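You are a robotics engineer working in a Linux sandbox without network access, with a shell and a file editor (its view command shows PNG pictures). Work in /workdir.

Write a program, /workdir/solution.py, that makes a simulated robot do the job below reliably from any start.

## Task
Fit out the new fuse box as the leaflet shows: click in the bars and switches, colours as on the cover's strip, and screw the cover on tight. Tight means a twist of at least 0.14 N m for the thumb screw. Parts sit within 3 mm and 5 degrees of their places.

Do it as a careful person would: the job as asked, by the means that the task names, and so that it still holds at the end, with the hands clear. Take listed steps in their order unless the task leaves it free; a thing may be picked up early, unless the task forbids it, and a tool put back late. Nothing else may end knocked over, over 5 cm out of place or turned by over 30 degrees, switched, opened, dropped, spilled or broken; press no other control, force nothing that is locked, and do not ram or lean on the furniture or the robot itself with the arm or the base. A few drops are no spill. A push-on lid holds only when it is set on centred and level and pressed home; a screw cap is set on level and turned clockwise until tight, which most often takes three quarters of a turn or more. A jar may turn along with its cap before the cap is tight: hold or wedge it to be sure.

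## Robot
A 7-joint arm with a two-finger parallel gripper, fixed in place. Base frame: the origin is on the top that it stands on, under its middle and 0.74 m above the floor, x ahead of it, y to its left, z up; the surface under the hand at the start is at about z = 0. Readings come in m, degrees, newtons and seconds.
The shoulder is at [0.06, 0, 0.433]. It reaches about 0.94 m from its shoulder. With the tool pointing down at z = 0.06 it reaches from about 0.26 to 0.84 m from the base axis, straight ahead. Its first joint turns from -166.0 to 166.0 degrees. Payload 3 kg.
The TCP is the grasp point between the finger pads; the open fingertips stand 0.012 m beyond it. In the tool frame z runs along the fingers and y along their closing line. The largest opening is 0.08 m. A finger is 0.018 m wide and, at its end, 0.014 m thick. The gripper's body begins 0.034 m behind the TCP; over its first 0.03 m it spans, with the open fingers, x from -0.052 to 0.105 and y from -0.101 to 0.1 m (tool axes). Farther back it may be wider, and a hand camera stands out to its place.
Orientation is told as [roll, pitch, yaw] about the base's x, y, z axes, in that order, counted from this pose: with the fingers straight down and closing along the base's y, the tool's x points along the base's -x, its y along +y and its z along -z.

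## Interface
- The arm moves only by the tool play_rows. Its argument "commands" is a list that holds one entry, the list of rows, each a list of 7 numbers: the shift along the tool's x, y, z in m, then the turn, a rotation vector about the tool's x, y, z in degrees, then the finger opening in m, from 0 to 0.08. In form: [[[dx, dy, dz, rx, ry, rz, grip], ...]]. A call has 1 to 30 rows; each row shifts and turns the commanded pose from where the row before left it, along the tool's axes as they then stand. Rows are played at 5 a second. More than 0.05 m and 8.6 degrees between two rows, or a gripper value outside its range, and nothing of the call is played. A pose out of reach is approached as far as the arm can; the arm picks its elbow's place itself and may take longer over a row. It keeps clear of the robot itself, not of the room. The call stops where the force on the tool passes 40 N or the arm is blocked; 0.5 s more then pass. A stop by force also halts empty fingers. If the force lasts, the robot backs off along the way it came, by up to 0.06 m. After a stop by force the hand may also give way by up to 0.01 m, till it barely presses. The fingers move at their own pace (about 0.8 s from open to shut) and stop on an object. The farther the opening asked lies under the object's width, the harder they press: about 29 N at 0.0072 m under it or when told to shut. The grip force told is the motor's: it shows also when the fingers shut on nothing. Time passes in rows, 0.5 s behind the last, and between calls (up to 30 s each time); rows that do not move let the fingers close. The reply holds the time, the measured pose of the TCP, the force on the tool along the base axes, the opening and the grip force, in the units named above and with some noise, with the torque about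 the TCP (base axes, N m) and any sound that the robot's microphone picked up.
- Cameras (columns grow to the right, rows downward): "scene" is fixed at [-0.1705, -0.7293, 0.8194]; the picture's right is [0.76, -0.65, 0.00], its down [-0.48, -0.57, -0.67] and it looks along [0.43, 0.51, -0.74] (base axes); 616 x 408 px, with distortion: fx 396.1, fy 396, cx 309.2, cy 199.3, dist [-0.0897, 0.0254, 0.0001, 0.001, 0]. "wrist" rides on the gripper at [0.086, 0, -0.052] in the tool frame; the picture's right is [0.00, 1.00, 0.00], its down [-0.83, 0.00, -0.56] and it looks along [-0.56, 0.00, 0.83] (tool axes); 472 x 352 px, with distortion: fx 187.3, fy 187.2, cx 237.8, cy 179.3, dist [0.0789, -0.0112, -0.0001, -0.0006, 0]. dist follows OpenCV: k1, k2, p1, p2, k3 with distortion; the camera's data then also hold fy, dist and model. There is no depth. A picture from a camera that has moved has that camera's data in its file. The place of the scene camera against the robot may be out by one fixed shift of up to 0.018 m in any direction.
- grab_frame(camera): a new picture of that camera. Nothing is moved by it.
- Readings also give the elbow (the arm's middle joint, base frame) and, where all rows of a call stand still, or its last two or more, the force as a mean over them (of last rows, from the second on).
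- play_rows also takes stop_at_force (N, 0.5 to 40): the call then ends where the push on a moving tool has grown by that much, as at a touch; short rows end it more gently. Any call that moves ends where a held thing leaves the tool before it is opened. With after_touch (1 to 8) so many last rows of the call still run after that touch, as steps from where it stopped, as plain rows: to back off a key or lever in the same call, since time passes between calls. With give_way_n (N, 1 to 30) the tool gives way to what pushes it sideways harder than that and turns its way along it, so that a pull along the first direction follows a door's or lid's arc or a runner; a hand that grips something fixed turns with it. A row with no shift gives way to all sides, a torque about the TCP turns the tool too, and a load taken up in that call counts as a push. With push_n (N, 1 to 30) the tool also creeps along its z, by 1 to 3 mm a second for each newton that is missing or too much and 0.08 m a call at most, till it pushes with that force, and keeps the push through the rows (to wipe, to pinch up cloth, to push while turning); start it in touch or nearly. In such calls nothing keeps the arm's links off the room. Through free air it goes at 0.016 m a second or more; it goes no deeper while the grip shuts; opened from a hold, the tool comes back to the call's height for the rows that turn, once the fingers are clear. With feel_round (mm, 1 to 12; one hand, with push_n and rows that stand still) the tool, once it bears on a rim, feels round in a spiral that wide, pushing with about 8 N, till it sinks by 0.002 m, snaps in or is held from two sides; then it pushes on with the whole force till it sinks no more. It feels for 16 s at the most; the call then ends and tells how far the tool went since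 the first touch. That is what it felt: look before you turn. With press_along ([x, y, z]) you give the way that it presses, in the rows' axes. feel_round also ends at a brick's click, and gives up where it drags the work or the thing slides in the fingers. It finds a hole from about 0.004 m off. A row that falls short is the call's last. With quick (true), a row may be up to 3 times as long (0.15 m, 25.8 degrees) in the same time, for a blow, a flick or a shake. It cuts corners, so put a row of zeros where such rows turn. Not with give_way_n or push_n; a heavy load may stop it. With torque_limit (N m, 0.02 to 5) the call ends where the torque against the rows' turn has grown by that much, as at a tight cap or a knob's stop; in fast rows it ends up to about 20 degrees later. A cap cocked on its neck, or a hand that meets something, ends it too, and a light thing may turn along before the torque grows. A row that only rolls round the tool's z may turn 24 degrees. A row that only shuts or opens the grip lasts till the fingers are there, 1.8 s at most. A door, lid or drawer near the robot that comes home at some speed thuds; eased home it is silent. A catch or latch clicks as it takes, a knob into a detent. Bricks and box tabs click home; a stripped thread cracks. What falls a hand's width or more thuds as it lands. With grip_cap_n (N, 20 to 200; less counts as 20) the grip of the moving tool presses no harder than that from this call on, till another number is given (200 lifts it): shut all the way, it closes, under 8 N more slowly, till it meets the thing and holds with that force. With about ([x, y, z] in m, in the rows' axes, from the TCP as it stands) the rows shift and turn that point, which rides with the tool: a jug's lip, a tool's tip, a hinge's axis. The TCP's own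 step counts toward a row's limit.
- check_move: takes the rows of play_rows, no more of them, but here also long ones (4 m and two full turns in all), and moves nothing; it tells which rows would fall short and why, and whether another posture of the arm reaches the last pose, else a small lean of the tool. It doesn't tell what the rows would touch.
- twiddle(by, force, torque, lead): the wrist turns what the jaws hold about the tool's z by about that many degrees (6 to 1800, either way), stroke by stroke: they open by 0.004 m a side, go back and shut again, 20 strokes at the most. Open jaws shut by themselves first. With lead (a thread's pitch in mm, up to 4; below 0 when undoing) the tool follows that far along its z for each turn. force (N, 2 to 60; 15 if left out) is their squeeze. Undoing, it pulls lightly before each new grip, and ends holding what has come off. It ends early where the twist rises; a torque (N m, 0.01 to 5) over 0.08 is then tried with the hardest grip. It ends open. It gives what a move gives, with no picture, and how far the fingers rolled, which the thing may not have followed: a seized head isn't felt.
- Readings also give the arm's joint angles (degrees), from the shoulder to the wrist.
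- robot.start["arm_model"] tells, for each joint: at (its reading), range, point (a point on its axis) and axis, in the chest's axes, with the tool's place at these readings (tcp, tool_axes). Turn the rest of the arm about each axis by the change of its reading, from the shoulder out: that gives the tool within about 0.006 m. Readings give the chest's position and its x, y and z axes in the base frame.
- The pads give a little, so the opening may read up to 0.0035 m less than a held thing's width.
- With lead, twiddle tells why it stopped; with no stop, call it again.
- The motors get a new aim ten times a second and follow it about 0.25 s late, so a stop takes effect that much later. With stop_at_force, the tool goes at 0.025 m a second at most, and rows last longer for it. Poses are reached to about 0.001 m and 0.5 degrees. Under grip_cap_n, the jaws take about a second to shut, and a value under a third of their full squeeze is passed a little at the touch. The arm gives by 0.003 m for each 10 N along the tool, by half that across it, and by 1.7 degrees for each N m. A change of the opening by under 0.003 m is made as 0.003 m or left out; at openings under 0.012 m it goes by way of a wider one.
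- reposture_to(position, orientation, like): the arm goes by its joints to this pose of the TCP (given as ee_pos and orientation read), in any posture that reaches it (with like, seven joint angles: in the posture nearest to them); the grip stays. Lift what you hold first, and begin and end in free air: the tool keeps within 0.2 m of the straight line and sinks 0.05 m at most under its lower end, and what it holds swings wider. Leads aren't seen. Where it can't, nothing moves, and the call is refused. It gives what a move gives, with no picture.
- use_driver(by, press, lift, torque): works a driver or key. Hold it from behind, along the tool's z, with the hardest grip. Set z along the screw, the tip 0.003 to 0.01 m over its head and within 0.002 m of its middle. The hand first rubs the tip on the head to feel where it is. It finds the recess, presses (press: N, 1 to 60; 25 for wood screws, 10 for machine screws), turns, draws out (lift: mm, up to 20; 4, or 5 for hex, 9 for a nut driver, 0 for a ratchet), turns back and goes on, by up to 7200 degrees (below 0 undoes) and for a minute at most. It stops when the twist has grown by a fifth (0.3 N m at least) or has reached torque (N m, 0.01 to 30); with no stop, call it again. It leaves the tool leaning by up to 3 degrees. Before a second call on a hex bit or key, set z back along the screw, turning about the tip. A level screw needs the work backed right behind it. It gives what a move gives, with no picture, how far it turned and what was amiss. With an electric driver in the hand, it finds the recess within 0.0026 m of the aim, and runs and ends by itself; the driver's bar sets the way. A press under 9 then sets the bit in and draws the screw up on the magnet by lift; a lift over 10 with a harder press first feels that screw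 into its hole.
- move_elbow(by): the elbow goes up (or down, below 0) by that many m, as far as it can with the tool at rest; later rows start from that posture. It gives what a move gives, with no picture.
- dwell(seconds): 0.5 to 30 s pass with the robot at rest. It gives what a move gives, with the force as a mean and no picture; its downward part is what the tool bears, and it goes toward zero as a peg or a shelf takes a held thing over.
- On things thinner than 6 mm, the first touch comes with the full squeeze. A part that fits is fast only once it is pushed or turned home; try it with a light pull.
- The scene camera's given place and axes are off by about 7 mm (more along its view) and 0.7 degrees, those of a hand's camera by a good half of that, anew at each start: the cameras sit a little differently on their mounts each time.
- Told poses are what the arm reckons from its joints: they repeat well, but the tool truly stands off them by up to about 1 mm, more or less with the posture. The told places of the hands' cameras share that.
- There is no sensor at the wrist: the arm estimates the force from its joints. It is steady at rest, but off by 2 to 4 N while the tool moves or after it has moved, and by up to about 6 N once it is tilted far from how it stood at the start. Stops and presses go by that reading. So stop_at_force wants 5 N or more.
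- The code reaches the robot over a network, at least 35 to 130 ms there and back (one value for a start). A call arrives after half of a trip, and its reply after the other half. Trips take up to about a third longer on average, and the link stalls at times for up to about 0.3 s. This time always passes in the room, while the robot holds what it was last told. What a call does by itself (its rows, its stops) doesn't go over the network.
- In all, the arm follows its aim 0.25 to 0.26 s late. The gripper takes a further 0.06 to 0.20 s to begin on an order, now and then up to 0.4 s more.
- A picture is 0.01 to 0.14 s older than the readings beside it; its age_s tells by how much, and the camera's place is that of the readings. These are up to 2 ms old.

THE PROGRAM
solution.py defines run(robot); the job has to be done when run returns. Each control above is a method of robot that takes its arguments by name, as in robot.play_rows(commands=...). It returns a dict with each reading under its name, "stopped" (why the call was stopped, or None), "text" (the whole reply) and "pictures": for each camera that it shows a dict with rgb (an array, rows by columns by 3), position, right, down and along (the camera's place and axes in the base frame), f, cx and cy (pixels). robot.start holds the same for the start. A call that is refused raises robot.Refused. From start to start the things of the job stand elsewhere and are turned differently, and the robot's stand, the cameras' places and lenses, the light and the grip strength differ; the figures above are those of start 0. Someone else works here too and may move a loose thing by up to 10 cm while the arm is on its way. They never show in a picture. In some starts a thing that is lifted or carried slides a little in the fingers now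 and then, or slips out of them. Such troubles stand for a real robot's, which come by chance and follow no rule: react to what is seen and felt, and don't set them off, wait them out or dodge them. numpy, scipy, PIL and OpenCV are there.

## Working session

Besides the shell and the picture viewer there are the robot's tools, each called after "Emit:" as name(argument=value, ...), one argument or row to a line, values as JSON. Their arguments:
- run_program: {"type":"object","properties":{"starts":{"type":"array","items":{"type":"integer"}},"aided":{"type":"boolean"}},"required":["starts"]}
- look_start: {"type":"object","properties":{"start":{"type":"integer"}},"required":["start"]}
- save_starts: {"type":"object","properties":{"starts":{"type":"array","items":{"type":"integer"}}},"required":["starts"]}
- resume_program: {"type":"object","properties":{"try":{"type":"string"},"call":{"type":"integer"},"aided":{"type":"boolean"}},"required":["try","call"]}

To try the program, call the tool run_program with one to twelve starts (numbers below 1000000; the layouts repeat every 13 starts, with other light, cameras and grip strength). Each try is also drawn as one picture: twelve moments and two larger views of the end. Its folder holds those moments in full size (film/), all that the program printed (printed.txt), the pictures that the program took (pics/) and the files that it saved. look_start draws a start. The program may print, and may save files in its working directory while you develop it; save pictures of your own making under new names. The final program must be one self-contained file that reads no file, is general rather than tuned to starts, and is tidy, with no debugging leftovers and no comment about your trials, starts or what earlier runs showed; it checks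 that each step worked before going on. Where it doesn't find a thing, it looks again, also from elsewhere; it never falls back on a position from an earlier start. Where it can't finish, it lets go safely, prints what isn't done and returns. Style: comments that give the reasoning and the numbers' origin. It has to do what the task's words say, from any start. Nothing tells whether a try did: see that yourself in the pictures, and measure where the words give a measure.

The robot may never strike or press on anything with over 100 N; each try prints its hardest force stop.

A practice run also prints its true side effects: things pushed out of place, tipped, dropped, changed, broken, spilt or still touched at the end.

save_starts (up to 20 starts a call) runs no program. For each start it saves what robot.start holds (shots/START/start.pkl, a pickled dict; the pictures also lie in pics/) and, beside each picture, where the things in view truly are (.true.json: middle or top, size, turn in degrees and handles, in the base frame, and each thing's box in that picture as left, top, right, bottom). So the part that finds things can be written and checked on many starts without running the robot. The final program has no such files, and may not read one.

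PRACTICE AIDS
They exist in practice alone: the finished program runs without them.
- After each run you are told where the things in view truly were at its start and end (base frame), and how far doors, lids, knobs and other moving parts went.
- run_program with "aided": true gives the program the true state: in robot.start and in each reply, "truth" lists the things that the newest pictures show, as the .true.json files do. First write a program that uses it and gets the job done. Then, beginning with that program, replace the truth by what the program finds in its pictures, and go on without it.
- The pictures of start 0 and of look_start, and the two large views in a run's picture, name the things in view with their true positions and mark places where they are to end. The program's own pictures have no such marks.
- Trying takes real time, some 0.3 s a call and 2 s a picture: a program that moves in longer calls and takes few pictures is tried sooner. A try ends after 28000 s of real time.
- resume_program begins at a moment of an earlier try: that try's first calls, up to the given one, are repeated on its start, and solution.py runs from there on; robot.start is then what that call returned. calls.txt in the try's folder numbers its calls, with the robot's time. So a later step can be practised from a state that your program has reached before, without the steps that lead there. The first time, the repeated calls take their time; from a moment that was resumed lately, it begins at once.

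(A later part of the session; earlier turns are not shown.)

Emit:
run_program(
  starts=[13,14,15,16,17,18,19,20,21,22,23,24],
  aided=true,
)

```text
start 13: the program ran to its end; ended at 23 s after 20 calls; force stops 0; side effects: none; picture: runs/010_start13/film.png
truly, at the start (base frame, m): back box middle [0.283, -0.075, 0.038], turned -92.0 degrees; front cover middle [0.204, 0.331, 0.025], turned -80.0 degrees; busbar middle [0.417, -0.097, 0.012], turned -86.0 degrees; earth bar middle [0.465, 0.087, 0.015], turned -67.0 degrees; neutral bar middle [0.354, 0.273, 0.015], turned -72.0 degrees; mains isolator middle [0.219, -0.296, 0.035], turned -86.0 degrees; trip unit middle [0.358, -0.303, 0.035], turned -90.0 degrees; black circuit breaker middle [0.359, -0.4, 0.035], turned -85.0 degrees; blue circuit breaker middle [0.103, -0.344, 0.035], turned -75.0 degrees; blue circuit breaker middle [0.289, -0.533, 0.035], turned -78.0 degrees; black circuit breaker middle [0.193, -0.444, 0.035], turned -85.0 degrees; yellow circuit breaker middle [0.355, -0.353, 0.035], turned -79.0 degrees; blue circuit breaker middle [0.168, -0.534, 0.035], turned -107.0 degrees; orange circuit breaker middle [0.438, -0.461, 0.035], turned -108.0 degrees; green circuit breaker middle [0.148, -0.394, 0.035], turned -93.0 degrees; thumb screw middle [0.442, -0.237, 0.023], turned -85.0 degrees
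truly, at the end (base frame, m): back box middle [0.283, -0.075, 0.038], turned -92.0 degrees; front cover middle [0.204, 0.331, 0.025], turned -80.0 degrees; busbar middle [0.417, -0.097, 0.012], turned -86.0 degrees; earth bar middle [0.465, 0.087, 0.015], turned -67.0 degrees; mains isolator middle [0.219, -0.296, 0.035], turned -86.0 degrees; trip unit middle [0.358, -0.303, 0.035], turned -90.0 degrees; black circuit breaker middle [0.359, -0.4, 0.035], turned -85.0 degrees; blue circuit breaker middle [0.103, -0.344, 0.035], turned -75.0 degrees; blue circuit breaker middle [0.289, -0.533, 0.035], turned -78.0 degrees; black circuit breaker middle [0.193, -0.444, 0.035], turned -85.0 degrees; yellow circuit breaker middle [0.355, -0.353, 0.035], turned -79.0 degrees; blue circuit breaker middle [0.168, -0.534, 0.035], turned -107.0 degrees; orange circuit breaker middle [0.438, -0.461, 0.035], turned -108.0 degrees; green circuit breaker middle [0.148, -0.394, 0.035], turned -93.0 degrees; thumb screw middle [0.442, -0.237, 0.023], turned -85.0 degrees; thumb screw middle [0.446, -0.287, 0.023], turned -85.0 degrees
True [-7.000e+01  4.197e+02  3.401e+02  1.000e-01  2.490e+01 -1.000e-01] [-5.3, -0.9, -64.6, 130.6, -0.7, 74.7, 0.7] 2.5 None
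True [-2.800e+01  4.199e+02  3.402e+02 -0.000e+00  2.500e+01  2.000e-01] [13.5, -0.4, -41.5, 130.5, -0.2, 74.9, 0.0] 5.4 None
True [ 1.410e+01  4.188e+02  3.394e+02 -3.000e-01  2.480e+01  3.000e-01] [32.2, -0.6, -18.0, 130.9, -0.4, 74.5, 0.1] 7.5 None
True [ 5.61e+01  4.20e+02  3.39e+02 -2.00e-01  2.50e+01  1.00e-01] [51.4, -0.2, 4.8, 130.5, -0.1, 74.7, 0.1] 9.7 None
True [ 9.770e+01  4.215e+02  3.404e+02 -1.000e-01  2.500e+01 -0.000e+00] [70.2, -0.1, 27.6, 130.1, 0.0, 74.9, 0.0] 12.5 None
True [7.710e+01 3.812e+02 3.299e+02 1.000e-01 4.900e+00 0.000e+00] [64.3, -18.0, 13.1, 152.9, 5.3, 49.7, -4.1] 14.8 None
True [ 3.490e+01  3.797e+02  3.300e+02  1.000e-01  5.100e+00 -0.000e+00] [39.0, -17.8, -4.1, 153.1, -1.5, 49.8, 1.2] 16.7 None
True [-7.000e+00  3.790e+02  3.308e+02  0.000e+00  4.900e+00 -2.000e-01] [15.1, -19.6, -22.7, 153.2, -9.6, 50.3, 7.6] 18.6 None
True [-4.900e+01  3.798e+02  3.299e+02 -1.000e-01  5.000e+00  0.000e+00] [-10.1, -22.8, -39.9, 152.6, -18.3, 51.8, 14.1] 21.2 None
True [-9.120e+01  3.800e+02  3.301e+02  1.000e-01  4.900e+00  1.000e-01] [-38.1, -29.3, -54.3, 151.9, -28.4, 55.1, 21.8] 23.3 None

start 14: the program ran to its end; ended at 23 s after 20 calls; force stops 0; side effects: none; picture: runs/010_start14/film.png
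truly, at the start (base frame, m): back box middle [0.232, -0.077, 0.038], turned -91.0 degrees; front cover middle [0.18, 0.33, 0.025], turned -69.0 degrees; busbar middle [0.404, -0.108, 0.012], turned -86.0 degrees; earth bar middle [0.369, 0.19, 0.015], turned -126.0 degrees; neutral bar middle [0.375, 0.279, 0.015], turned -116.0 degrees; mains isolator middle [0.157, -0.307, 0.035], turned -89.0 degrees; trip unit middle [0.309, -0.297, 0.035], turned -102.0 degrees; black circuit breaker middle [0.441, -0.38, 0.035], turned -83.0 degrees; blue circuit breaker middle [0.207, -0.362, 0.035], turned -91.0 degrees; blue circuit breaker middle [0.388, -0.507, 0.035], turned -69.0 degrees; black circuit breaker middle [0.172, -0.446, 0.035], turned -82.0 degrees; yellow circuit breaker middle [0.331, -0.375, 0.035], turned -91.0 degrees; blue circuit breaker middle [0.222, -0.53, 0.035], turned -66.0 degrees; orange circuit breaker middle [0.293, -0.447, 0.035], turned -98.0 degrees; green circuit breaker middle [0.168, -0.4, 0.035], turned -85.0 degrees; thumb screw middle [0.457, -0.184, 0.023], turned -75.0 degrees
truly, at the end (base frame, m): back box middle [0.232, -0.077, 0.038], turned -91.0 degrees; front cover middle [0.18, 0.33, 0.025], turned -69.0 degrees; mains isolator middle [0.157, -0.307, 0.035], turned -89.0 degrees; trip unit middle [0.309, -0.297, 0.035], turned -102.0 degrees; black circuit breaker middle [0.441, -0.38, 0.035], turned -83.0 degrees; blue circuit breaker middle [0.207, -0.362, 0.035], turned -91.0 degrees; blue circuit breaker middle [0.388, -0.507, 0.035], turned -69.0 degrees; black circuit breaker middle [0.172, -0.446, 0.035], turned -82.0 degrees; yellow circuit breaker middle [0.331, -0.375, 0.035], turned -91.0 degrees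; blue circuit breaker middle [0.222, -0.53, 0.035], turned -66.0 degrees; orange circuit breaker middle [0.293, -0.447, 0.035], turned -98.0 degrees; green circuit breaker middle [0.168, -0.4, 0.035], turned -85.0 degrees; thumb screw middle [0.457, -0.184, 0.023], turned -75.0 degrees; thumb screw middle [0.471, -0.232, 0.023], turned -75.0 degrees
True [-7.0e+01  4.2e+02  3.4e+02  2.0e-01  2.5e+01 -2.0e-01] [-55.3, -0.3, -14.8, 130.4, 0.1, 74.8, 0.2] 2.4 None
True [-2.820e+01  4.197e+02  3.397e+02 -2.000e-01  2.520e+01  2.000e-01] [-32.8, -0.2, 4.7, 130.4, -0.2, 75.0, 0.0] 5.3 None
True [ 14.  419.5 339.3  -0.   25.1   0. ] [-10.2, -0.3, 24.2, 130.5, 0.1, 74.8, -0.1] 7.4 None
True [ 5.600e+01  4.201e+02  3.398e+02  1.000e-01  2.510e+01 -2.000e-01] [12.0, -0.2, 43.9, 130.3, 0.2, 74.9, 0.0] 10.2 None
True [ 9.790e+01  4.189e+02  3.399e+02 -0.000e+00  2.510e+01  2.000e-01] [34.3, -0.9, 63.5, 130.6, 0.7, 74.8, -0.9] 12.5 None
True [ 7.700e+01  3.808e+02  3.301e+02  0.000e+00  5.000e+00 -2.000e-01] [33.0, -24.4, 45.1, 152.2, 21.4, 52.8, -16.3] 14.7 None
True [ 3.510e+01  3.800e+02  3.298e+02  1.000e-01  5.200e+00 -2.000e-01] [7.9, -19.8, 27.8, 152.8, 11.8, 50.8, -9.0] 16.6 None
True [-6.8e+00  3.8e+02  3.3e+02  1.0e-01  5.0e+00 -3.0e-01] [-17.2, -18.1, 10.5, 153.1, 4.4, 49.7, -3.2] 18.6 None
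True [-48.9 380.5 330.3  -0.    4.9   0. ] [-40.2, -18.1, -9.0, 153.1, -3.6, 49.7, 2.7] 21.2 None
True [-9.090e+01  3.799e+02  3.297e+02  1.000e-01  5.200e+00 -0.000e+00] [-65.4, -19.5, -26.2, 152.8, -10.8, 50.6, 8.3] 23.3 None

start 15: the program ran to its end; ended at 25 s after 20 calls; force stops 0; side effects: none; picture: runs/010_start15/film.png
truly, at the start (base frame, m): back box middle [0.536, 0.214, 0.038], turned -140.0 degrees; front cover middle [0.738, 0.525, 0.025], turned -114.0 degrees; busbar middle [0.663, 0.105, 0.012], turned -111.0 degrees; earth bar middle [0.776, 0.225, 0.015], turned -130.0 degrees; neutral bar middle [0.868, 0.227, 0.015], turned -134.0 degrees; mains isolator middle [0.362, 0.077, 0.035], turned -137.0 degrees; trip unit middle [0.435, -0.002, 0.035], turned -123.0 degrees; black circuit breaker middle [0.537, -0.122, 0.035], turned -162.0 degrees; blue circuit breaker middle [0.238, 0.093, 0.035], turned -118.0 degrees; blue circuit breaker middle [0.374, -0.249, 0.035], turned -110.0 degrees; black circuit breaker middle [0.277, -0.049, 0.035], turned -132.0 degrees; yellow circuit breaker middle [0.39, -0.099, 0.035], turned -144.0 degrees; blue circuit breaker middle [0.222, -0.124, 0.035], turned -105.0 degrees; orange circuit breaker middle [0.335, -0.135, 0.035], turned -139.0 degrees; green circuit breaker middle [0.323, -0.007, 0.035], turned -122.0 degrees; thumb screw middle [0.625, -0.032, 0.023], turned -140.0 degrees
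truly, at the end (base frame, m): back box middle [0.536, 0.214, 0.038], turned -140.0 degrees; front cover middle [0.738, 0.525, 0.025], turned -114.0 degrees; busbar middle [0.663, 0.105, 0.012], turned -111.0 degrees; earth bar middle [0.776, 0.225, 0.015], turned -130.0 degrees; neutral bar middle [0.868, 0.227, 0.015], turned -134.0 degrees; mains isolator middle [0.362, 0.077, 0.035], turned -137.0 degrees; trip unit middle [0.435, -0.002, 0.035], turned -123.0 degrees; black circuit breaker middle [0.537, -0.122, 0.035], turned -162.0 degrees; blue circuit breaker middle [0.238, 0.093, 0.035], turned -118.0 degrees; blue circuit breaker middle [0.374, -0.249, 0.035], turned -110.0 degrees; black circuit breaker middle [0.277, -0.049, 0.035], turned -132.0 degrees; yellow circuit breaker middle [0.39, -0.099, 0.035], turned -144.0 degrees; blue circuit breaker middle [0.222, -0.124, 0.035], turned -105.0 degrees; orange circuit breaker middle [0.335, -0.135, 0.035], turned -139.0 degrees; green circuit breaker middle [0.323, -0.007, 0.035], turned -122.0 degrees; thumb screw middle [0.625, -0.032, 0.023], turned -140.0 degrees
True [9.80e+01 4.20e+02 3.40e+02 1.00e-01 2.49e+01 1.00e-01] [65.3, -0.4, 32.7, 130.5, 0.3, 74.8, -0.2] 3.3 None
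True [ 5.620e+01  4.195e+02  3.403e+02 -2.000e-01  2.510e+01 -2.000e-01] [43.0, -0.3, 13.2, 130.5, -0.1, 74.9, 0.3] 6.1 None
True [ 1.400e+01  4.189e+02  3.395e+02  3.000e-01  2.480e+01 -3.000e-01] [20.8, -0.5, -6.9, 130.8, 0.2, 74.5, 0.1] 8.1 None
True [-2.790e+01  4.201e+02  3.393e+02  2.000e-01  2.510e+01  0.000e+00] [-1.3, -0.2, -26.6, 130.4, 0.1, 74.8, -0.1] 10.9 None
True [-6.990e+01  4.199e+02  3.400e+02  4.000e-01  2.500e+01 -2.000e-01] [-23.2, -0.5, -46.7, 130.5, 0.0, 74.8, 0.2] 12.9 None
True [-4.910e+01  3.808e+02  3.293e+02 -0.000e+00  5.000e+00  1.000e-01] [-12.0, -21.9, -38.0, 152.5, -16.9, 51.4, 13.0] 15.0 None
True [-7.100e+00  3.793e+02  3.288e+02 -5.000e-01  5.200e+00  3.000e-01] [11.8, -18.7, -19.1, 153.1, -8.4, 50.1, 6.3] 16.8 None
True [3.500e+01 3.787e+02 3.295e+02 3.000e-01 5.000e+00 1.000e-01] [37.0, -18.0, -2.1, 153.4, -0.5, 49.6, 0.3] 18.7 None
True [ 7.690e+01  3.798e+02  3.298e+02  0.000e+00  4.900e+00 -1.000e-01] [61.7, -18.5, 15.6, 153.2, 6.4, 49.8, -4.9] 21.3 None
False [ 1.177e+02  3.792e+02  3.307e+02  0.000e+00  5.000e+00 -2.000e-01] [163.6, -25.7, -47.0, 152.4, -23.0, 53.3, 17.9] 25.3 None

start 16: the program ran to its end; ended at 23 s after 20 calls; force stops 0; side effects: none; picture: runs/010_start16/film.png
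truly, at the start (base frame, m): back box middle [0.253, -0.144, 0.038], turned -86.0 degrees; front cover middle [0.236, 0.234, 0.025], turned -75.0 degrees; busbar middle [0.427, -0.162, 0.012], turned -106.0 degrees; earth bar middle [0.421, -0.012, 0.015], turned -118.0 degrees; neutral bar middle [0.499, 0.062, 0.015], turned -108.0 degrees; mains isolator middle [0.172, -0.387, 0.035], turned -96.0 degrees; trip unit middle [0.284, -0.395, 0.035], turned -110.0 degrees; black circuit breaker middle [0.373, -0.502, 0.035], turned -83.0 degrees; blue circuit breaker middle [0.16, -0.452, 0.035], turned -72.0 degrees; blue circuit breaker middle [0.443, -0.604, 0.035], turned -51.0 degrees; black circuit breaker middle [0.179, -0.536, 0.035], turned -96.0 degrees; yellow circuit breaker middle [0.387, -0.445, 0.035], turned -107.0 degrees; blue circuit breaker middle [0.079, -0.578, 0.035], turned -96.0 degrees; orange circuit breaker middle [0.291, -0.594, 0.035], turned -102.0 degrees; green circuit breaker middle [0.21, -0.497, 0.035], turned -90.0 degrees; thumb screw middle [0.45, -0.295, 0.023], turned -57.0 degrees
truly, at the end (base frame, m): back box middle [0.253, -0.144, 0.038], turned -86.0 degrees; front cover middle [0.236, 0.234, 0.025], turned -75.0 degrees; busbar middle [0.427, -0.162, 0.012], turned -106.0 degrees; earth bar middle [0.421, -0.012, 0.015], turned -118.0 degrees; neutral bar middle [0.499, 0.062, 0.015], turned -108.0 degrees; mains isolator middle [0.172, -0.387, 0.035], turned -96.0 degrees; trip unit middle [0.284, -0.395, 0.035], turned -110.0 degrees; black circuit breaker middle [0.373, -0.502, 0.035], turned -83.0 degrees; blue circuit breaker middle [0.16, -0.452, 0.035], turned -72.0 degrees; blue circuit breaker middle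 [0.443, -0.604, 0.035], turned -51.0 degrees; black circuit breaker middle [0.179, -0.536, 0.035], turned -96.0 degrees; yellow circuit breaker middle [0.387, -0.445, 0.035], turned -107.0 degrees; blue circuit breaker middle [0.079, -0.578, 0.035], turned -96.0 degrees; orange circuit breaker middle [0.291, -0.594, 0.035], turned -102.0 degrees; green circuit breaker middle [0.21, -0.497, 0.035], turned -90.0 degrees; thumb screw middle [0.45, -0.295, 0.023], turned -57.0 degrees
True [-7.000e+01  4.198e+02  3.396e+02 -1.000e-01  2.480e+01 -2.000e-01] [-70.3, -0.3, 0.4, 130.6, -0.1, 74.6, 0.3] 2.3 None
True [-28.1 420.3 340.3  -0.   25.1   0. ] [-46.9, -0.2, 18.7, 130.3, 0.0, 75.0, -0.1] 5.1 None
True [1.400e+01 4.196e+02 3.398e+02 2.000e-01 2.490e+01 0.000e+00] [-23.1, -0.4, 37.0, 130.5, 0.3, 74.7, -0.4] 7.8 None
True [5.600e+01 4.197e+02 3.399e+02 3.000e-01 2.510e+01 0.000e+00] [0.1, -0.4, 55.7, 130.4, 0.5, 74.9, -0.5] 10.6 None
True [ 9.830e+01  4.186e+02  3.397e+02 -2.000e-01  2.520e+01  2.000e-01] [23.5, -1.3, 74.7, 130.6, 1.0, 75.0, -1.0] 12.6 None
True [ 7.720e+01  3.796e+02  3.301e+02  1.000e-01  5.000e+00 -3.000e-01] [26.3, -27.9, 52.0, 152.0, 26.7, 54.6, -20.3] 14.7 None
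True [ 3.500e+01  3.789e+02  3.304e+02  0.000e+00  4.800e+00 -2.000e-01] [-1.9, -22.5, 37.8, 152.9, 17.3, 51.5, -13.2] 16.5 None
True [-7.100e+00  3.791e+02  3.301e+02 -1.000e-01  4.900e+00  1.000e-01] [-27.2, -19.2, 20.7, 153.2, 8.5, 50.1, -6.6] 18.3 None
True [-4.900e+01  3.798e+02  3.294e+02 -0.000e+00  5.100e+00  1.000e-01] [-51.8, -17.8, 2.9, 153.2, 1.2, 49.6, -1.0] 20.3 None
True [-9.090e+01  3.807e+02  3.307e+02 -1.000e-01  4.800e+00  2.000e-01] [-74.0, -18.7, -17.2, 153.1, -7.2, 49.9, 5.4] 22.8 None

start 17: the program ran to its end; ended at 22 s after 20 calls; force stops 0; side effects: none; picture: runs/010_start17/film.png
truly, at the start (base frame, m): back box middle [0.267, -0.059, 0.038], turned -99.0 degrees; front cover middle [0.198, 0.318, 0.025], turned -72.0 degrees; busbar middle [0.438, 0.006, 0.012], turned -90.0 degrees; earth bar middle [0.487, 0.1, 0.015], turned -93.0 degrees; neutral bar middle [0.403, 0.257, 0.015], turned -105.0 degrees; mains isolator middle [0.211, -0.293, 0.035], turned -93.0 degrees; trip unit middle [0.34, -0.296, 0.035], turned -93.0 degrees; black circuit breaker middle [0.312, -0.403, 0.035], turned -85.0 degrees; blue circuit breaker middle [0.128, -0.351, 0.035], turned -85.0 degrees; blue circuit breaker middle [0.451, -0.485, 0.035], turned -111.0 degrees; black circuit breaker middle [0.316, -0.489, 0.035], turned -78.0 degrees; yellow circuit breaker middle [0.359, -0.353, 0.035], turned -80.0 degrees; blue circuit breaker middle [0.122, -0.503, 0.035], turned -73.0 degrees; orange circuit breaker middle [0.416, -0.431, 0.035], turned -90.0 degrees; green circuit breaker middle [0.137, -0.41, 0.035], turned -119.0 degrees; thumb screw middle [0.477, -0.153, 0.023], turned -96.0 degrees
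truly, at the end (base frame, m): back box middle [0.267, -0.059, 0.038], turned -99.0 degrees; front cover middle [0.198, 0.318, 0.025], turned -72.0 degrees; neutral bar middle [0.403, 0.257, 0.015], turned -105.0 degrees; mains isolator middle [0.211, -0.293, 0.035], turned -93.0 degrees; trip unit middle [0.34, -0.296, 0.035], turned -93.0 degrees; black circuit breaker middle [0.312, -0.403, 0.035], turned -85.0 degrees; blue circuit breaker middle [0.128, -0.351, 0.035], turned -85.0 degrees; blue circuit breaker middle [0.451, -0.485, 0.035], turned -111.0 degrees; black circuit breaker middle [0.316, -0.489, 0.035], turned -78.0 degrees; yellow circuit breaker middle [0.359, -0.353, 0.035], turned -80.0 degrees; blue circuit breaker middle [0.122, -0.503, 0.035], turned -73.0 degrees; orange circuit breaker middle [0.416, -0.431, 0.035], turned -90.0 degrees; green circuit breaker middle [0.137, -0.41, 0.035], turned -119.0 degrees; thumb screw middle [0.477, -0.153, 0.023], turned -96.0 degrees; thumb screw middle [0.472, -0.203, 0.023], turned -96.0 degrees
True [-7.000e+01  4.197e+02  3.398e+02 -1.000e-01  2.500e+01 -3.000e-01] [-66.7, -0.3, -3.3, 130.5, 0.0, 74.8, 0.3] 2.4 None
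True [-2.790e+01  4.194e+02  3.403e+02  1.000e-01  2.490e+01  2.000e-01] [-43.4, -0.5, 15.5, 130.6, 0.2, 74.7, -0.4] 4.7 None
True [ 1.400e+01  4.195e+02  3.398e+02 -2.000e-01  2.510e+01  2.000e-01] [-19.9, -0.3, 34.0, 130.5, 0.0, 74.9, -0.2] 7.0 None
True [ 5.590e+01  4.204e+02  3.396e+02 -3.000e-01  2.490e+01  1.000e-01] [3.0, -0.3, 52.9, 130.4, 0.1, 74.7, -0.2] 9.9 None
True [ 9.800e+01  4.193e+02  3.399e+02 -1.000e-01  2.490e+01 -1.000e-01] [26.0, -1.4, 71.8, 130.6, 1.1, 74.7, -1.0] 12.2 None
True [ 7.680e+01  3.801e+02  3.304e+02 -1.000e-01  5.000e+00  4.000e-01] [27.5, -27.1, 50.5, 152.0, 25.2, 54.1, -19.8] 13.9 None
True [3.490e+01 3.802e+02 3.295e+02 1.000e-01 5.100e+00 2.000e-01] [0.0, -21.5, 35.8, 152.7, 15.8, 51.3, -12.4] 16.0 None
True [-7.100e+00  3.801e+02  3.299e+02  1.000e-01  5.000e+00 -0.000e+00] [-25.4, -18.7, 18.8, 153.0, 7.8, 50.1, -5.9] 18.1 None
True [-4.910e+01  3.801e+02  3.301e+02 -0.000e+00  5.100e+00  1.000e-01] [-47.9, -17.8, -1.2, 153.1, -0.5, 49.8, 0.3] 20.2 None
True [-9.110e+01  3.795e+02  3.304e+02  1.000e-01  5.100e+00  2.000e-01] [-72.6, -18.9, -19.0, 153.1, -7.6, 50.2, 5.7] 22.1 None

start 18: the program ran to its end; ended at 25 s after 20 calls; force stops 0; side effects: none; picture: runs/010_start18/film.png
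truly, at the start (base frame, m): back box middle [0.258, -0.158, 0.038], turned -103.0 degrees; front cover middle [0.242, 0.252, 0.025], turned -108.0 degrees; busbar middle [0.431, -0.155, 0.012], turned -84.0 degrees; earth bar middle [0.433, 0.02, 0.015], turned -59.0 degrees; neutral bar middle [0.479, 0.135, 0.015], turned -119.0 degrees; mains isolator middle [0.149, -0.389, 0.035], turned -108.0 degrees; trip unit middle [0.253, -0.392, 0.035], turned -90.0 degrees; black circuit breaker middle [0.399, -0.491, 0.035], turned -87.0 degrees; blue circuit breaker middle [0.222, -0.455, 0.035], turned -93.0 degrees; blue circuit breaker middle [0.422, -0.602, 0.035], turned -120.0 degrees; black circuit breaker middle [0.112, -0.501, 0.035], turned -122.0 degrees; yellow circuit breaker middle [0.408, -0.445, 0.035], turned -101.0 degrees; blue circuit breaker middle [0.236, -0.622, 0.035], turned -105.0 degrees; orange circuit breaker middle [0.31, -0.532, 0.035], turned -86.0 degrees; green circuit breaker middle [0.21, -0.508, 0.035], turned -91.0 degrees; thumb screw middle [0.433, -0.275, 0.023], turned -90.0 degrees
truly, at the end (base frame, m): back box middle [0.258, -0.158, 0.038], turned -103.0 degrees; front cover middle [0.242, 0.252, 0.025], turned -108.0 degrees; busbar middle [0.431, -0.155, 0.012], turned -84.0 degrees; earth bar middle [0.433, 0.02, 0.015], turned -59.0 degrees; neutral bar middle [0.479, 0.135, 0.015], turned -119.0 degrees; mains isolator middle [0.149, -0.389, 0.035], turned -108.0 degrees; trip unit middle [0.253, -0.392, 0.035], turned -90.0 degrees; black circuit breaker middle [0.399, -0.491, 0.035], turned -87.0 degrees; blue circuit breaker middle [0.222, -0.455, 0.035], turned -93.0 degrees; blue circuit breaker middle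 [0.422, -0.602, 0.035], turned -120.0 degrees; black circuit breaker middle [0.112, -0.501, 0.035], turned -122.0 degrees; yellow circuit breaker middle [0.408, -0.445, 0.035], turned -101.0 degrees; blue circuit breaker middle [0.236, -0.622, 0.035], turned -105.0 degrees; orange circuit breaker middle [0.31, -0.532, 0.035], turned -86.0 degrees; green circuit breaker middle [0.21, -0.508, 0.035], turned -91.0 degrees; thumb screw middle [0.433, -0.275, 0.023], turned -90.0 degrees
True [-7.010e+01  4.196e+02  3.407e+02 -1.000e-01  2.500e+01 -2.000e-01] [-59.4, -0.4, -10.6, 130.5, -0.2, 74.9, 0.3] 2.4 None
True [-28.1 420.  340.7   0.   25.1  -0. ] [-36.7, -0.3, 8.6, 130.4, 0.0, 75.0, 0.0] 5.4 None
True [ 1.400e+01  4.189e+02  3.405e+02 -1.000e-01  2.490e+01 -0.000e+00] [-13.7, -0.6, 27.8, 130.7, 0.1, 74.8, -0.2] 7.8 None
True [5.590e+01 4.207e+02 3.399e+02 1.000e-01 2.500e+01 1.000e-01] [8.7, -0.2, 47.2, 130.2, 0.2, 74.9, -0.3] 10.8 None
True [ 9.800e+01  4.191e+02  3.398e+02 -2.000e-01  2.500e+01  0.000e+00] [31.3, -1.0, 66.6, 130.6, 0.6, 74.8, -0.5] 13.0 None
True [ 7.710e+01  3.805e+02  3.298e+02 -1.000e-01  4.900e+00 -0.000e+00] [31.4, -25.3, 46.9, 152.3, 22.6, 52.9, -17.3] 15.3 None
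True [ 3.510e+01  3.799e+02  3.293e+02  4.000e-01  5.300e+00 -3.000e-01] [4.4, -20.4, 31.2, 152.7, 13.8, 51.1, -10.5] 17.4 None
True [-7.000e+00  3.796e+02  3.300e+02  2.000e-01  4.900e+00  3.000e-01] [-18.8, -18.3, 12.0, 153.3, 5.2, 49.7, -4.3] 19.6 None
True [-48.9 380.2 330.4  -0.    4.9   0. ] [-44.0, -18.0, -5.0, 153.2, -2.0, 49.6, 1.6] 22.4 None
True [-9.100e+01  3.789e+02  3.297e+02  2.000e-01  4.800e+00 -1.000e-01] [-67.3, -19.8, -24.5, 153.4, -10.2, 50.0, 7.9] 24.4 None

start 19: the program ran to its end; ended at 24 s after 20 calls; force stops 0; side effects: none; picture: runs/010_start19/film.png
truly, at the start (base frame, m): back box middle [0.288, -0.173, 0.038], turned -92.0 degrees; front cover middle [0.22, 0.187, 0.025], turned -83.0 degrees; busbar middle [0.425, -0.134, 0.012], turned -84.0 degrees; earth bar middle [0.378, 0.095, 0.015], turned -90.0 degrees; neutral bar middle [0.426, 0.094, 0.015], turned -98.0 degrees; mains isolator middle [0.084, -0.285, 0.035], turned -57.0 degrees; trip unit middle [0.346, -0.393, 0.035], turned -91.0 degrees; black circuit breaker middle [0.343, -0.492, 0.035], turned -80.0 degrees; blue circuit breaker middle [0.09, -0.38, 0.035], turned -84.0 degrees; blue circuit breaker middle [0.416, -0.588, 0.035], turned -105.0 degrees; black circuit breaker middle [0.103, -0.445, 0.035], turned -113.0 degrees; yellow circuit breaker middle [0.243, -0.419, 0.035], turned -81.0 degrees; blue circuit breaker middle [0.266, -0.642, 0.035], turned -114.0 degrees; orange circuit breaker middle [0.461, -0.435, 0.035], turned -73.0 degrees; green circuit breaker middle [0.121, -0.521, 0.035], turned -122.0 degrees; thumb screw middle [0.45, -0.287, 0.023], turned -97.0 degrees
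truly, at the end (base frame, m): back box middle [0.288, -0.173, 0.038], turned -92.0 degrees; front cover middle [0.22, 0.187, 0.025], turned -83.0 degrees; busbar middle [0.425, -0.134, 0.012], turned -84.0 degrees; earth bar middle [0.378, 0.095, 0.015], turned -90.0 degrees; neutral bar middle [0.426, 0.094, 0.015], turned -98.0 degrees; mains isolator middle [0.084, -0.285, 0.035], turned -57.0 degrees; trip unit middle [0.346, -0.393, 0.035], turned -91.0 degrees; black circuit breaker middle [0.343, -0.492, 0.035], turned -80.0 degrees; blue circuit breaker middle [0.09, -0.38, 0.035], turned -84.0 degrees; blue circuit breaker middle [0.416, -0.588, 0.035], turned -105.0 degrees; black circuit breaker middle [0.103, -0.445, 0.035], turned -113.0 degrees; yellow circuit breaker middle [0.243, -0.419, 0.035], turned -81.0 degrees; blue circuit breaker middle [0.266, -0.642, 0.035], turned -114.0 degrees; orange circuit breaker middle [0.461, -0.435, 0.035], turned -73.0 degrees; green circuit breaker middle [0.121, -0.521, 0.035], turned -122.0 degrees; thumb screw middle [0.45, -0.287, 0.023], turned -97.0 degrees
True [-6.980e+01  4.193e+02  3.408e+02  1.000e-01  2.490e+01  1.000e-01] [-44.9, -0.6, -24.9, 130.6, -0.1, 74.8, 0.0] 3.1 None
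True [-2.810e+01  4.197e+02  3.401e+02  1.000e-01  2.530e+01 -0.000e+00] [-23.4, -0.1, -4.8, 130.2, 0.1, 75.2, -0.1] 5.9 None
True [ 1.390e+01  4.191e+02  3.396e+02 -2.000e-01  2.510e+01  1.000e-01] [-1.5, -0.4, 15.5, 130.6, -0.2, 74.8, 0.0] 8.0 None
True [ 5.600e+01  4.198e+02  3.395e+02 -1.000e-01  2.520e+01  0.000e+00] [20.1, -0.2, 35.9, 130.4, 0.0, 75.0, -0.1] 11.0 None
True [ 9.800e+01  4.195e+02  3.403e+02 -0.000e+00  2.480e+01  3.000e-01] [41.7, -0.9, 56.2, 130.7, 0.7, 74.7, -0.9] 13.2 None
True [ 7.690e+01  3.794e+02  3.305e+02 -1.000e-01  5.000e+00 -1.000e-01] [35.0, -23.9, 43.0, 152.6, 20.1, 52.4, -15.4] 14.7 None
True [ 3.510e+01  3.803e+02  3.303e+02 -3.000e-01  5.100e+00 -2.000e-01] [10.0, -19.6, 25.8, 152.8, 10.4, 50.6, -7.7] 17.3 None
True [-7.000e+00  3.796e+02  3.291e+02  1.000e-01  5.000e+00 -1.000e-01] [-13.3, -17.9, 6.4, 153.3, 2.7, 49.6, -2.1] 19.3 None
True [-4.890e+01  3.802e+02  3.292e+02  0.000e+00  5.100e+00 -1.000e-01] [-38.5, -17.9, -10.7, 153.1, -4.3, 49.7, 3.4] 22.1 None
True [-9.090e+01  3.801e+02  3.293e+02  2.000e-01  5.300e+00 -2.000e-01] [-62.2, -20.0, -29.5, 152.7, -12.1, 50.9, 9.5] 23.9 None

start 20: the program ran to its end; ended at 22 s after 20 calls; force stops 0; side effects: none; picture: runs/010_start20/film.png
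truly, at the start (base frame, m): back box middle [0.248, -0.047, 0.038], turned -80.0 degrees; front cover middle [0.188, 0.345, 0.025], turned -76.0 degrees; busbar middle [0.456, -0.023, 0.012], turned -90.0 degrees; earth bar middle [0.352, 0.208, 0.015], turned -56.0 degrees; neutral bar middle [0.452, 0.174, 0.015], turned -95.0 degrees; mains isolator middle [0.23, -0.301, 0.035], turned -93.0 degrees; trip unit middle [0.342, -0.277, 0.035], turned -77.0 degrees; black circuit breaker middle [0.316, -0.392, 0.035], turned -83.0 degrees; blue circuit breaker middle [0.128, -0.258, 0.035], turned -91.0 degrees; blue circuit breaker middle [0.368, -0.528, 0.035], turned -111.0 degrees; black circuit breaker middle [0.187, -0.445, 0.035], turned -76.0 degrees; yellow circuit breaker middle [0.429, -0.366, 0.035], turned -76.0 degrees; blue circuit breaker middle [0.159, -0.52, 0.035], turned -115.0 degrees; orange circuit breaker middle [0.307, -0.45, 0.035], turned -100.0 degrees; green circuit breaker middle [0.103, -0.324, 0.035], turned -114.0 degrees; thumb screw middle [0.439, -0.228, 0.023], turned -97.0 degrees
truly, at the end (base frame, m): back box middle [0.248, -0.047, 0.038], turned -80.0 degrees; front cover middle [0.188, 0.345, 0.025], turned -76.0 degrees; busbar middle [0.456, -0.023, 0.012], turned -90.0 degrees; earth bar middle [0.352, 0.208, 0.015], turned -56.0 degrees; neutral bar middle [0.452, 0.174, 0.015], turned -95.0 degrees; mains isolator middle [0.23, -0.301, 0.035], turned -93.0 degrees; trip unit middle [0.342, -0.277, 0.035], turned -77.0 degrees; black circuit breaker middle [0.316, -0.392, 0.035], turned -83.0 degrees; blue circuit breaker middle [0.128, -0.258, 0.035], turned -91.0 degrees; blue circuit breaker middle [0.368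, -0.528, 0.035], turned -111.0 degrees; black circuit breaker middle [0.187, -0.445, 0.035], turned -76.0 degrees; yellow circuit breaker middle [0.429, -0.366, 0.035], turned -76.0 degrees; blue circuit breaker middle [0.159, -0.52, 0.035], turned -115.0 degrees; orange circuit breaker middle [0.307, -0.45, 0.035], turned -100.0 degrees; green circuit breaker middle [0.103, -0.324, 0.035], turned -114.0 degrees; thumb screw middle [0.439, -0.228, 0.023], turned -97.0 degrees
True [-7.000e+01  4.195e+02  3.399e+02  3.000e-01  2.510e+01 -0.000e+00] [-12.2, -0.5, -57.9, 130.4, -0.1, 74.9, 0.2] 2.7 None
True [-2.810e+01  4.195e+02  3.395e+02 -2.000e-01  2.480e+01  1.000e-01] [7.2, -0.5, -35.2, 130.7, -0.4, 74.6, 0.3] 5.5 None
True [ 1.410e+01  4.195e+02  3.404e+02 -3.000e-01  2.500e+01  1.000e-01] [26.5, -0.4, -12.3, 130.5, -0.4, 74.9, 0.3] 7.5 None
True [ 5.610e+01  4.194e+02  3.408e+02  1.000e-01  2.510e+01 -1.000e-01] [46.0, -0.3, 10.1, 130.4, 0.1, 75.1, 0.0] 9.6 None
True [ 9.820e+01  4.197e+02  3.412e+02 -0.000e+00  2.500e+01 -1.000e-01] [65.5, -0.6, 32.6, 130.5, 0.3, 74.9, -0.1] 11.6 None
True [7.700e+01 3.804e+02 3.307e+02 2.000e-01 5.200e+00 1.000e-01] [56.2, -19.0, 21.2, 152.8, 9.0, 50.5, -7.1] 13.7 None
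True [ 3.500e+01  3.800e+02  3.299e+02  2.000e-01  5.000e+00 -1.000e-01] [33.4, -17.8, 1.6, 153.2, 0.9, 49.6, -0.6] 15.7 None
True [-7.000e+00  3.789e+02  3.300e+02  2.000e-01  5.100e+00 -3.000e-01] [8.3, -18.6, -15.8, 153.2, -6.2, 50.0, 4.9] 17.7 None
True [-4.900e+01  3.793e+02  3.297e+02  0.000e+00  4.900e+00 -1.000e-01] [-15.5, -21.4, -34.3, 153.0, -15.2, 51.0, 11.9] 19.7 None
True [-9.100e+01  3.799e+02  3.304e+02 -1.000e-01  4.900e+00 -0.000e+00] [-42.5, -26.8, -49.5, 152.2, -24.9, 53.8, 19.3] 21.7 None

start 21: the program ran to its end; ended at 24 s after 20 calls; force stops 0; side effects: none; picture: runs/010_start21/film.png
truly, at the start (base frame, m): back box middle [0.251, -0.047, 0.038], turned -84.0 degrees; front cover middle [0.206, 0.328, 0.025], turned -72.0 degrees; busbar middle [0.42, -0.011, 0.012], turned -94.0 degrees; earth bar middle [0.412, 0.14, 0.015], turned -121.0 degrees; neutral bar middle [0.376, 0.24, 0.015], turned -91.0 degrees; mains isolator middle [0.156, -0.259, 0.035], turned -87.0 degrees; trip unit middle [0.304, -0.267, 0.035], turned -103.0 degrees; black circuit breaker middle [0.334, -0.4, 0.035], turned -95.0 degrees; blue circuit breaker middle [0.209, -0.328, 0.035], turned -97.0 degrees; blue circuit breaker middle [0.435, -0.444, 0.035], turned -76.0 degrees; black circuit breaker middle [0.085, -0.342, 0.035], turned -119.0 degrees; yellow circuit breaker middle [0.309, -0.352, 0.035], turned -87.0 degrees; blue circuit breaker middle [0.217, -0.508, 0.035], turned -57.0 degrees; orange circuit breaker middle [0.232, -0.445, 0.035], turned -91.0 degrees; green circuit breaker middle [0.21, -0.405, 0.035], turned -96.0 degrees; thumb screw middle [0.441, -0.179, 0.023], turned -66.0 degrees
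truly, at the end (base frame, m): back box middle [0.251, -0.047, 0.038], turned -84.0 degrees; front cover middle [0.206, 0.328, 0.025], turned -72.0 degrees; busbar middle [0.42, -0.011, 0.012], turned -94.0 degrees; mains isolator middle [0.156, -0.259, 0.035], turned -87.0 degrees; trip unit middle [0.304, -0.267, 0.035], turned -103.0 degrees; black circuit breaker middle [0.334, -0.4, 0.035], turned -95.0 degrees; blue circuit breaker middle [0.209, -0.328, 0.035], turned -97.0 degrees; blue circuit breaker middle [0.435, -0.444, 0.035], turned -76.0 degrees; black circuit breaker middle [0.085, -0.342, 0.035], turned -119.0 degrees; yellow circuit breaker middle [0.309, -0.352, 0.035], turned -87.0 degrees; blue circuit breaker middle [0.217, -0.508, 0.035], turned -57.0 degrees; orange circuit breaker middle [0.232, -0.445, 0.035], turned -91.0 degrees; green circuit breaker middle [0.21, -0.405, 0.035], turned -96.0 degrees; thumb screw middle [0.441, -0.179, 0.023], turned -66.0 degrees; thumb screw middle [0.461, -0.224, 0.023], turned -66.0 degrees
True [-7.010e+01  4.200e+02  3.394e+02  2.000e-01  2.490e+01  2.000e-01] [-31.9, -0.4, -38.3, 130.6, 0.0, 74.6, -0.2] 3.6 None
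True [-2.790e+01  4.193e+02  3.397e+02  1.000e-01  2.520e+01 -1.000e-01] [-11.0, -0.2, -17.0, 130.4, 0.0, 75.0, 0.1] 5.8 None
True [ 1.390e+01  4.193e+02  3.396e+02 -0.000e+00  2.470e+01  1.000e-01] [9.7, -0.5, 4.2, 130.7, 0.0, 74.5, 0.0] 8.6 None
True [ 5.610e+01  4.188e+02  3.399e+02 -3.000e-01  2.530e+01  1.000e-01] [30.6, -0.3, 25.6, 130.5, -0.1, 75.1, 0.0] 10.6 None
True [ 9.790e+01  4.211e+02  3.403e+02 -1.000e-01  2.500e+01  0.000e+00] [51.2, -0.2, 46.7, 130.2, 0.0, 74.9, 0.0] 13.4 None
True [ 7.690e+01  3.805e+02  3.310e+02 -0.000e+00  5.000e+00  2.000e-01] [44.6, -21.0, 33.1, 152.7, 14.4, 51.1, -11.3] 15.0 None
True [ 3.520e+01  3.796e+02  3.296e+02  0.000e+00  4.800e+00 -3.000e-01] [20.1, -18.6, 15.4, 153.3, 6.4, 49.6, -4.7] 17.6 None
True [-7.200e+00  3.781e+02  3.291e+02  2.000e-01  5.100e+00  1.000e-01] [-4.0, -18.0, -3.3, 153.5, -1.1, 49.6, 0.7] 19.4 None
True [-4.910e+01  3.794e+02  3.300e+02  2.000e-01  5.200e+00  0.000e+00] [-28.1, -19.1, -21.6, 153.0, -8.6, 50.4, 6.6] 21.4 None
True [-9.090e+01  3.808e+02  3.303e+02 -1.000e-01  5.100e+00 -0.000e+00] [-53.5, -22.1, -38.3, 152.5, -17.2, 51.7, 13.3] 24.1 None

start 22: the program ran to its end; ended at 24 s after 20 calls; force stops 0; side effects: none; picture: runs/010_start22/film.png
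truly, at the start (base frame, m): back box middle [0.26, -0.056, 0.038], turned -85.0 degrees; front cover middle [0.184, 0.343, 0.025], turned -100.0 degrees; busbar middle [0.426, -0.039, 0.012], turned -89.0 degrees; earth bar middle [0.44, 0.101, 0.015], turned -81.0 degrees; neutral bar middle [0.446, 0.262, 0.015], turned -67.0 degrees; mains isolator middle [0.156, -0.285, 0.035], turned -115.0 degrees; trip unit middle [0.35, -0.281, 0.035], turned -104.0 degrees; black circuit breaker middle [0.386, -0.398, 0.035], turned -108.0 degrees; blue circuit breaker middle [0.179, -0.359, 0.035], turned -96.0 degrees; blue circuit breaker middle [0.32, -0.516, 0.035], turned -77.0 degrees; black circuit breaker middle [0.126, -0.432, 0.035], turned -89.0 degrees; yellow circuit breaker middle [0.296, -0.346, 0.035], turned -90.0 degrees; blue circuit breaker middle [0.194, -0.534, 0.035], turned -128.0 degrees; orange circuit breaker middle [0.29, -0.45, 0.035], turned -92.0 degrees; green circuit breaker middle [0.21, -0.397, 0.035], turned -90.0 degrees; thumb screw middle [0.44, -0.183, 0.023], turned -95.0 degrees
truly, at the end (base frame, m): back box middle [0.26, -0.056, 0.038], turned -85.0 degrees; front cover middle [0.184, 0.343, 0.025], turned -100.0 degrees; busbar middle [0.426, -0.039, 0.012], turned -89.0 degrees; mains isolator middle [0.156, -0.285, 0.035], turned -115.0 degrees; trip unit middle [0.35, -0.281, 0.035], turned -104.0 degrees; black circuit breaker middle [0.386, -0.398, 0.035], turned -108.0 degrees; blue circuit breaker middle [0.179, -0.359, 0.035], turned -96.0 degrees; blue circuit breaker middle [0.32, -0.516, 0.035], turned -77.0 degrees; black circuit breaker middle [0.126, -0.432, 0.035], turned -89.0 degrees; yellow circuit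 breaker middle [0.296, -0.346, 0.035], turned -90.0 degrees; blue circuit breaker middle [0.194, -0.534, 0.035], turned -128.0 degrees; orange circuit breaker middle [0.29, -0.45, 0.035], turned -92.0 degrees; green circuit breaker middle [0.21, -0.397, 0.035], turned -90.0 degrees; thumb screw middle [0.44, -0.183, 0.023], turned -95.0 degrees; thumb screw middle [0.436, -0.233, 0.023], turned -95.0 degrees
True [-7.000e+01  4.200e+02  3.408e+02  1.000e-01  2.480e+01 -3.000e-01] [-64.3, -0.5, -5.7, 130.6, 0.1, 74.7, 0.2] 2.4 None
True [-2.810e+01  4.201e+02  3.403e+02  1.000e-01  2.510e+01  1.000e-01] [-41.3, -0.2, 13.1, 130.4, 0.1, 74.9, -0.2] 5.4 None
True [ 1.410e+01  4.178e+02  3.402e+02 -3.000e-01  2.490e+01  1.000e-01] [-17.8, -0.8, 32.0, 130.9, 0.1, 74.7, -0.2] 7.6 None
True [ 5.600e+01  4.199e+02  3.412e+02  2.000e-01  2.480e+01 -2.000e-01] [4.9, -0.8, 51.0, 130.5, 0.7, 74.8, -0.4] 10.6 None
True [ 9.800e+01  4.191e+02  3.412e+02 -0.000e+00  2.480e+01  3.000e-01] [27.7, -1.9, 70.0, 130.7, 1.5, 74.7, -1.7] 13.0 None
True [ 7.700e+01  3.802e+02  3.308e+02  2.000e-01  5.100e+00 -3.000e-01] [28.5, -26.6, 49.5, 152.0, 24.8, 54.1, -19.0] 15.4 None
True [3.500e+01 3.802e+02 3.303e+02 1.000e-01 5.000e+00 1.000e-01] [0.8, -21.4, 35.0, 152.7, 15.6, 51.2, -12.2] 17.5 None
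True [-7.000e+00  3.802e+02  3.306e+02  3.000e-01  4.800e+00 -1.000e-01] [-22.4, -18.6, 15.7, 153.2, 6.8, 49.8, -5.2] 19.5 None
True [-4.890e+01  3.796e+02  3.310e+02 -1.000e-01  5.100e+00 -2.000e-01] [-47.1, -17.9, -1.9, 153.1, -0.8, 50.0, 0.8] 21.5 None
True [-9.090e+01  3.797e+02  3.312e+02 -1.000e-01  4.800e+00 -2.000e-01] [-71.9, -19.1, -19.5, 153.1, -8.2, 50.1, 6.5] 23.7 None

start 23: the program ran to its end; ended at 22 s after 20 calls; force stops 0; side effects: none; picture: runs/010_start23/film.png
truly, at the start (base frame, m): back box middle [0.271, -0.038, 0.038], turned -95.0 degrees; front cover middle [0.181, 0.336, 0.025], turned -66.0 degrees; busbar middle [0.437, -0.069, 0.012], turned -74.0 degrees; earth bar middle [0.449, 0.126, 0.015], turned -68.0 degrees; neutral bar middle [0.421, 0.277, 0.015], turned -91.0 degrees; mains isolator middle [0.198, -0.266, 0.035], turned -98.0 degrees; trip unit middle [0.347, -0.292, 0.035], turned -100.0 degrees; black circuit breaker middle [0.438, -0.393, 0.035], turned -85.0 degrees; blue circuit breaker middle [0.205, -0.341, 0.035], turned -79.0 degrees; blue circuit breaker middle [0.303, -0.538, 0.035], turned -99.0 degrees; black circuit breaker middle [0.095, -0.401, 0.035], turned -55.0 degrees; yellow circuit breaker middle [0.318, -0.378, 0.035], turned -65.0 degrees; blue circuit breaker middle [0.321, -0.481, 0.035], turned -91.0 degrees; orange circuit breaker middle [0.196, -0.473, 0.035], turned -51.0 degrees; green circuit breaker middle [0.195, -0.405, 0.035], turned -92.0 degrees; thumb screw middle [0.437, -0.192, 0.023], turned -91.0 degrees
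truly, at the end (base frame, m): back box middle [0.271, -0.038, 0.038], turned -95.0 degrees; front cover middle [0.181, 0.336, 0.025], turned -66.0 degrees; busbar middle [0.437, -0.069, 0.012], turned -74.0 degrees; earth bar middle [0.449, 0.126, 0.015], turned -68.0 degrees; mains isolator middle [0.198, -0.266, 0.035], turned -98.0 degrees; trip unit middle [0.347, -0.292, 0.035], turned -100.0 degrees; black circuit breaker middle [0.438, -0.393, 0.035], turned -85.0 degrees; blue circuit breaker middle [0.205, -0.341, 0.035], turned -79.0 degrees; blue circuit breaker middle [0.303, -0.538, 0.035], turned -99.0 degrees; black circuit breaker middle [0.095, -0.401, 0.035], turned -55.0 degrees; yellow circuit breaker middle [0.318, -0.378, 0.035], turned -65.0 degrees; blue circuit breaker middle [0.321, -0.481, 0.035], turned -91.0 degrees; orange circuit breaker middle [0.196, -0.473, 0.035], turned -51.0 degrees; green circuit breaker middle [0.195, -0.405, 0.035], turned -92.0 degrees; thumb screw middle [0.437, -0.192, 0.023], turned -91.0 degrees; thumb screw middle [0.436, -0.242, 0.023], turned -91.0 degrees
True [-7.000e+01  4.201e+02  3.395e+02  1.000e-01  2.520e+01 -1.000e-01] [-14.8, -0.2, -55.2, 130.3, 0.0, 75.0, 0.1] 2.8 None
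True [-2.790e+01  4.194e+02  3.397e+02 -0.000e+00  2.510e+01  1.000e-01] [4.8, -0.3, -32.7, 130.5, -0.1, 74.9, 0.1] 4.9 None
True [ 1.400e+01  4.201e+02  3.405e+02  0.000e+00  2.480e+01 -1.000e-01] [24.1, -0.4, -10.1, 130.6, 0.0, 74.6, 0.1] 7.7 None
True [ 5.610e+01  4.196e+02  3.398e+02 -4.000e-01  2.520e+01 -0.000e+00] [44.0, -0.2, 12.2, 130.3, -0.3, 75.0, 0.3] 9.8 None
True [ 9.800e+01  4.208e+02  3.404e+02  0.000e+00  2.500e+01 -1.000e-01] [63.5, -0.2, 34.4, 130.2, 0.1, 74.9, -0.1] 12.5 None
True [ 7.710e+01  3.807e+02  3.298e+02  2.000e-01  4.900e+00 -2.000e-01] [54.6, -19.2, 23.0, 153.0, 9.8, 50.1, -7.4] 14.7 None
True [3.500e+01 3.807e+02 3.294e+02 4.000e-01 5.000e+00 1.000e-01] [29.8, -17.7, 5.1, 153.1, 2.5, 49.6, -2.1] 16.6 None
True [ -7.1 379.2 329.9  -0.    4.9   0. ] [5.0, -18.4, -12.4, 153.3, -5.1, 49.7, 3.9] 18.4 None
True [-4.910e+01  3.799e+02  3.306e+02  3.000e-01  4.900e+00  1.000e-01] [-18.4, -20.9, -31.6, 152.9, -13.5, 50.8, 10.3] 20.2 None
True [-91.1 378.9 331.3   0.    4.8  -0. ] [-45.0, -26.0, -47.2, 152.5, -23.4, 53.3, 18.1] 22.4 None

start 24: the program ran to its end; ended at 25 s after 20 calls; force stops 0; side effects: none; picture: runs/010_start24/film.png
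truly, at the start (base frame, m): back box middle [0.338, 0.251, 0.038], turned 5.0 degrees; front cover middle [-0.02, 0.281, 0.025], turned -8.0 degrees; busbar middle [0.356, 0.42, 0.012], turned -7.0 degrees; mains isolator middle [0.589, 0.138, 0.035], turned -16.0 degrees; trip unit middle [0.597, 0.274, 0.035], turned 12.0 degrees; black circuit breaker middle [0.648, 0.443, 0.035], turned 18.0 degrees; blue circuit breaker middle [0.66, 0.151, 0.035], turned -3.0 degrees; blue circuit breaker middle [0.838, 0.336, 0.035], turned 14.0 degrees; black circuit breaker middle [0.745, 0.183, 0.035], turned -15.0 degrees; yellow circuit breaker middle [0.668, 0.316, 0.035], turned -7.0 degrees; blue circuit breaker middle [0.793, 0.33, 0.035], turned 0.0 degrees; orange circuit breaker middle [0.723, 0.444, 0.035], turned -25.0 degrees; green circuit breaker middle [0.699, 0.209, 0.035], turned 0.0 degrees; thumb screw middle [0.535, 0.451, 0.023], turned 1.0 degrees; thumb screw middle [0.585, 0.451, 0.023], turned 1.0 degrees; screw rack middle [0.56, 0.451, 0.011], turned 1.0 degrees
truly, at the end (base frame, m): back box middle [0.338, 0.251, 0.038], turned 5.0 degrees; front cover middle [-0.02, 0.281, 0.025], turned -8.0 degrees; busbar middle [0.356, 0.42, 0.012], turned -7.0 degrees; earth bar middle [0.151, 0.447, 0.015], turned -17.0 degrees; neutral bar middle [0.053, 0.475, 0.015], turned -1.0 degrees; mains isolator middle [0.589, 0.138, 0.035], turned -16.0 degrees; trip unit middle [0.597, 0.274, 0.035], turned 12.0 degrees; black circuit breaker middle [0.648, 0.443, 0.035], turned 18.0 degrees; blue circuit breaker middle [0.66, 0.151, 0.035], turned -3.0 degrees; blue circuit breaker middle [0.838, 0.336, 0.035], turned 14.0 degrees; black circuit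 breaker middle [0.745, 0.183, 0.035], turned -15.0 degrees; yellow circuit breaker middle [0.668, 0.316, 0.035], turned -7.0 degrees; blue circuit breaker middle [0.793, 0.33, 0.035], turned 0.0 degrees; orange circuit breaker middle [0.723, 0.444, 0.035], turned -25.0 degrees; green circuit breaker middle [0.699, 0.209, 0.035], turned 0.0 degrees; thumb screw middle [0.535, 0.451, 0.023], turned 1.0 degrees
True [ 9.810e+01  4.203e+02  3.403e+02 -2.000e-01  2.490e+01 -2.000e-01] [62.2, -0.5, 35.9, 130.5, 0.1, 74.8, 0.1] 3.4 None
True [ 56.  419.4 340.   -0.   25.3   0. ] [40.0, -0.1, 15.9, 130.3, 0.0, 75.2, -0.1] 5.7 None
True [ 1.410e+01  4.205e+02  3.395e+02 -1.000e-01  2.480e+01  1.000e-01] [18.2, -0.3, -4.1, 130.5, -0.1, 74.6, -0.1] 8.5 None
True [-2.810e+01  4.194e+02  3.397e+02  5.000e-01  2.510e+01 -2.000e-01] [-3.9, -0.2, -24.3, 130.5, 0.3, 74.8, 0.0] 10.5 None
True [-7.010e+01  4.197e+02  3.403e+02 -3.000e-01  2.480e+01  2.000e-01] [-25.4, -0.7, -44.4, 130.7, -0.6, 74.6, 0.4] 12.7 None
True [-4.900e+01  3.807e+02  3.304e+02 -2.000e-01  5.000e+00 -0.000e+00] [-13.9, -21.6, -35.9, 152.6, -16.0, 51.4, 12.5] 15.1 None
True [-7.000e+00  3.797e+02  3.295e+02 -1.000e-01  5.200e+00 -0.000e+00] [10.0, -18.5, -17.3, 153.0, -7.1, 50.2, 5.5] 16.9 None
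True [ 3.510e+01  3.794e+02  3.300e+02 -1.000e-01  4.700e+00  2.000e-01] [35.1, -18.1, 0.0, 153.5, -0.2, 49.3, 0.0] 18.9 None
True [ 7.710e+01  3.796e+02  3.306e+02  1.000e-01  4.900e+00 -2.000e-01] [58.3, -19.0, 19.3, 153.1, 8.2, 50.1, -6.1] 20.9 None
False [1.174e+02 3.802e+02 3.315e+02 1.000e-01 5.200e+00 1.000e-01] [163.3, -25.4, -46.9, 152.0, -22.4, 53.6, 17.2] 25.3 None
```

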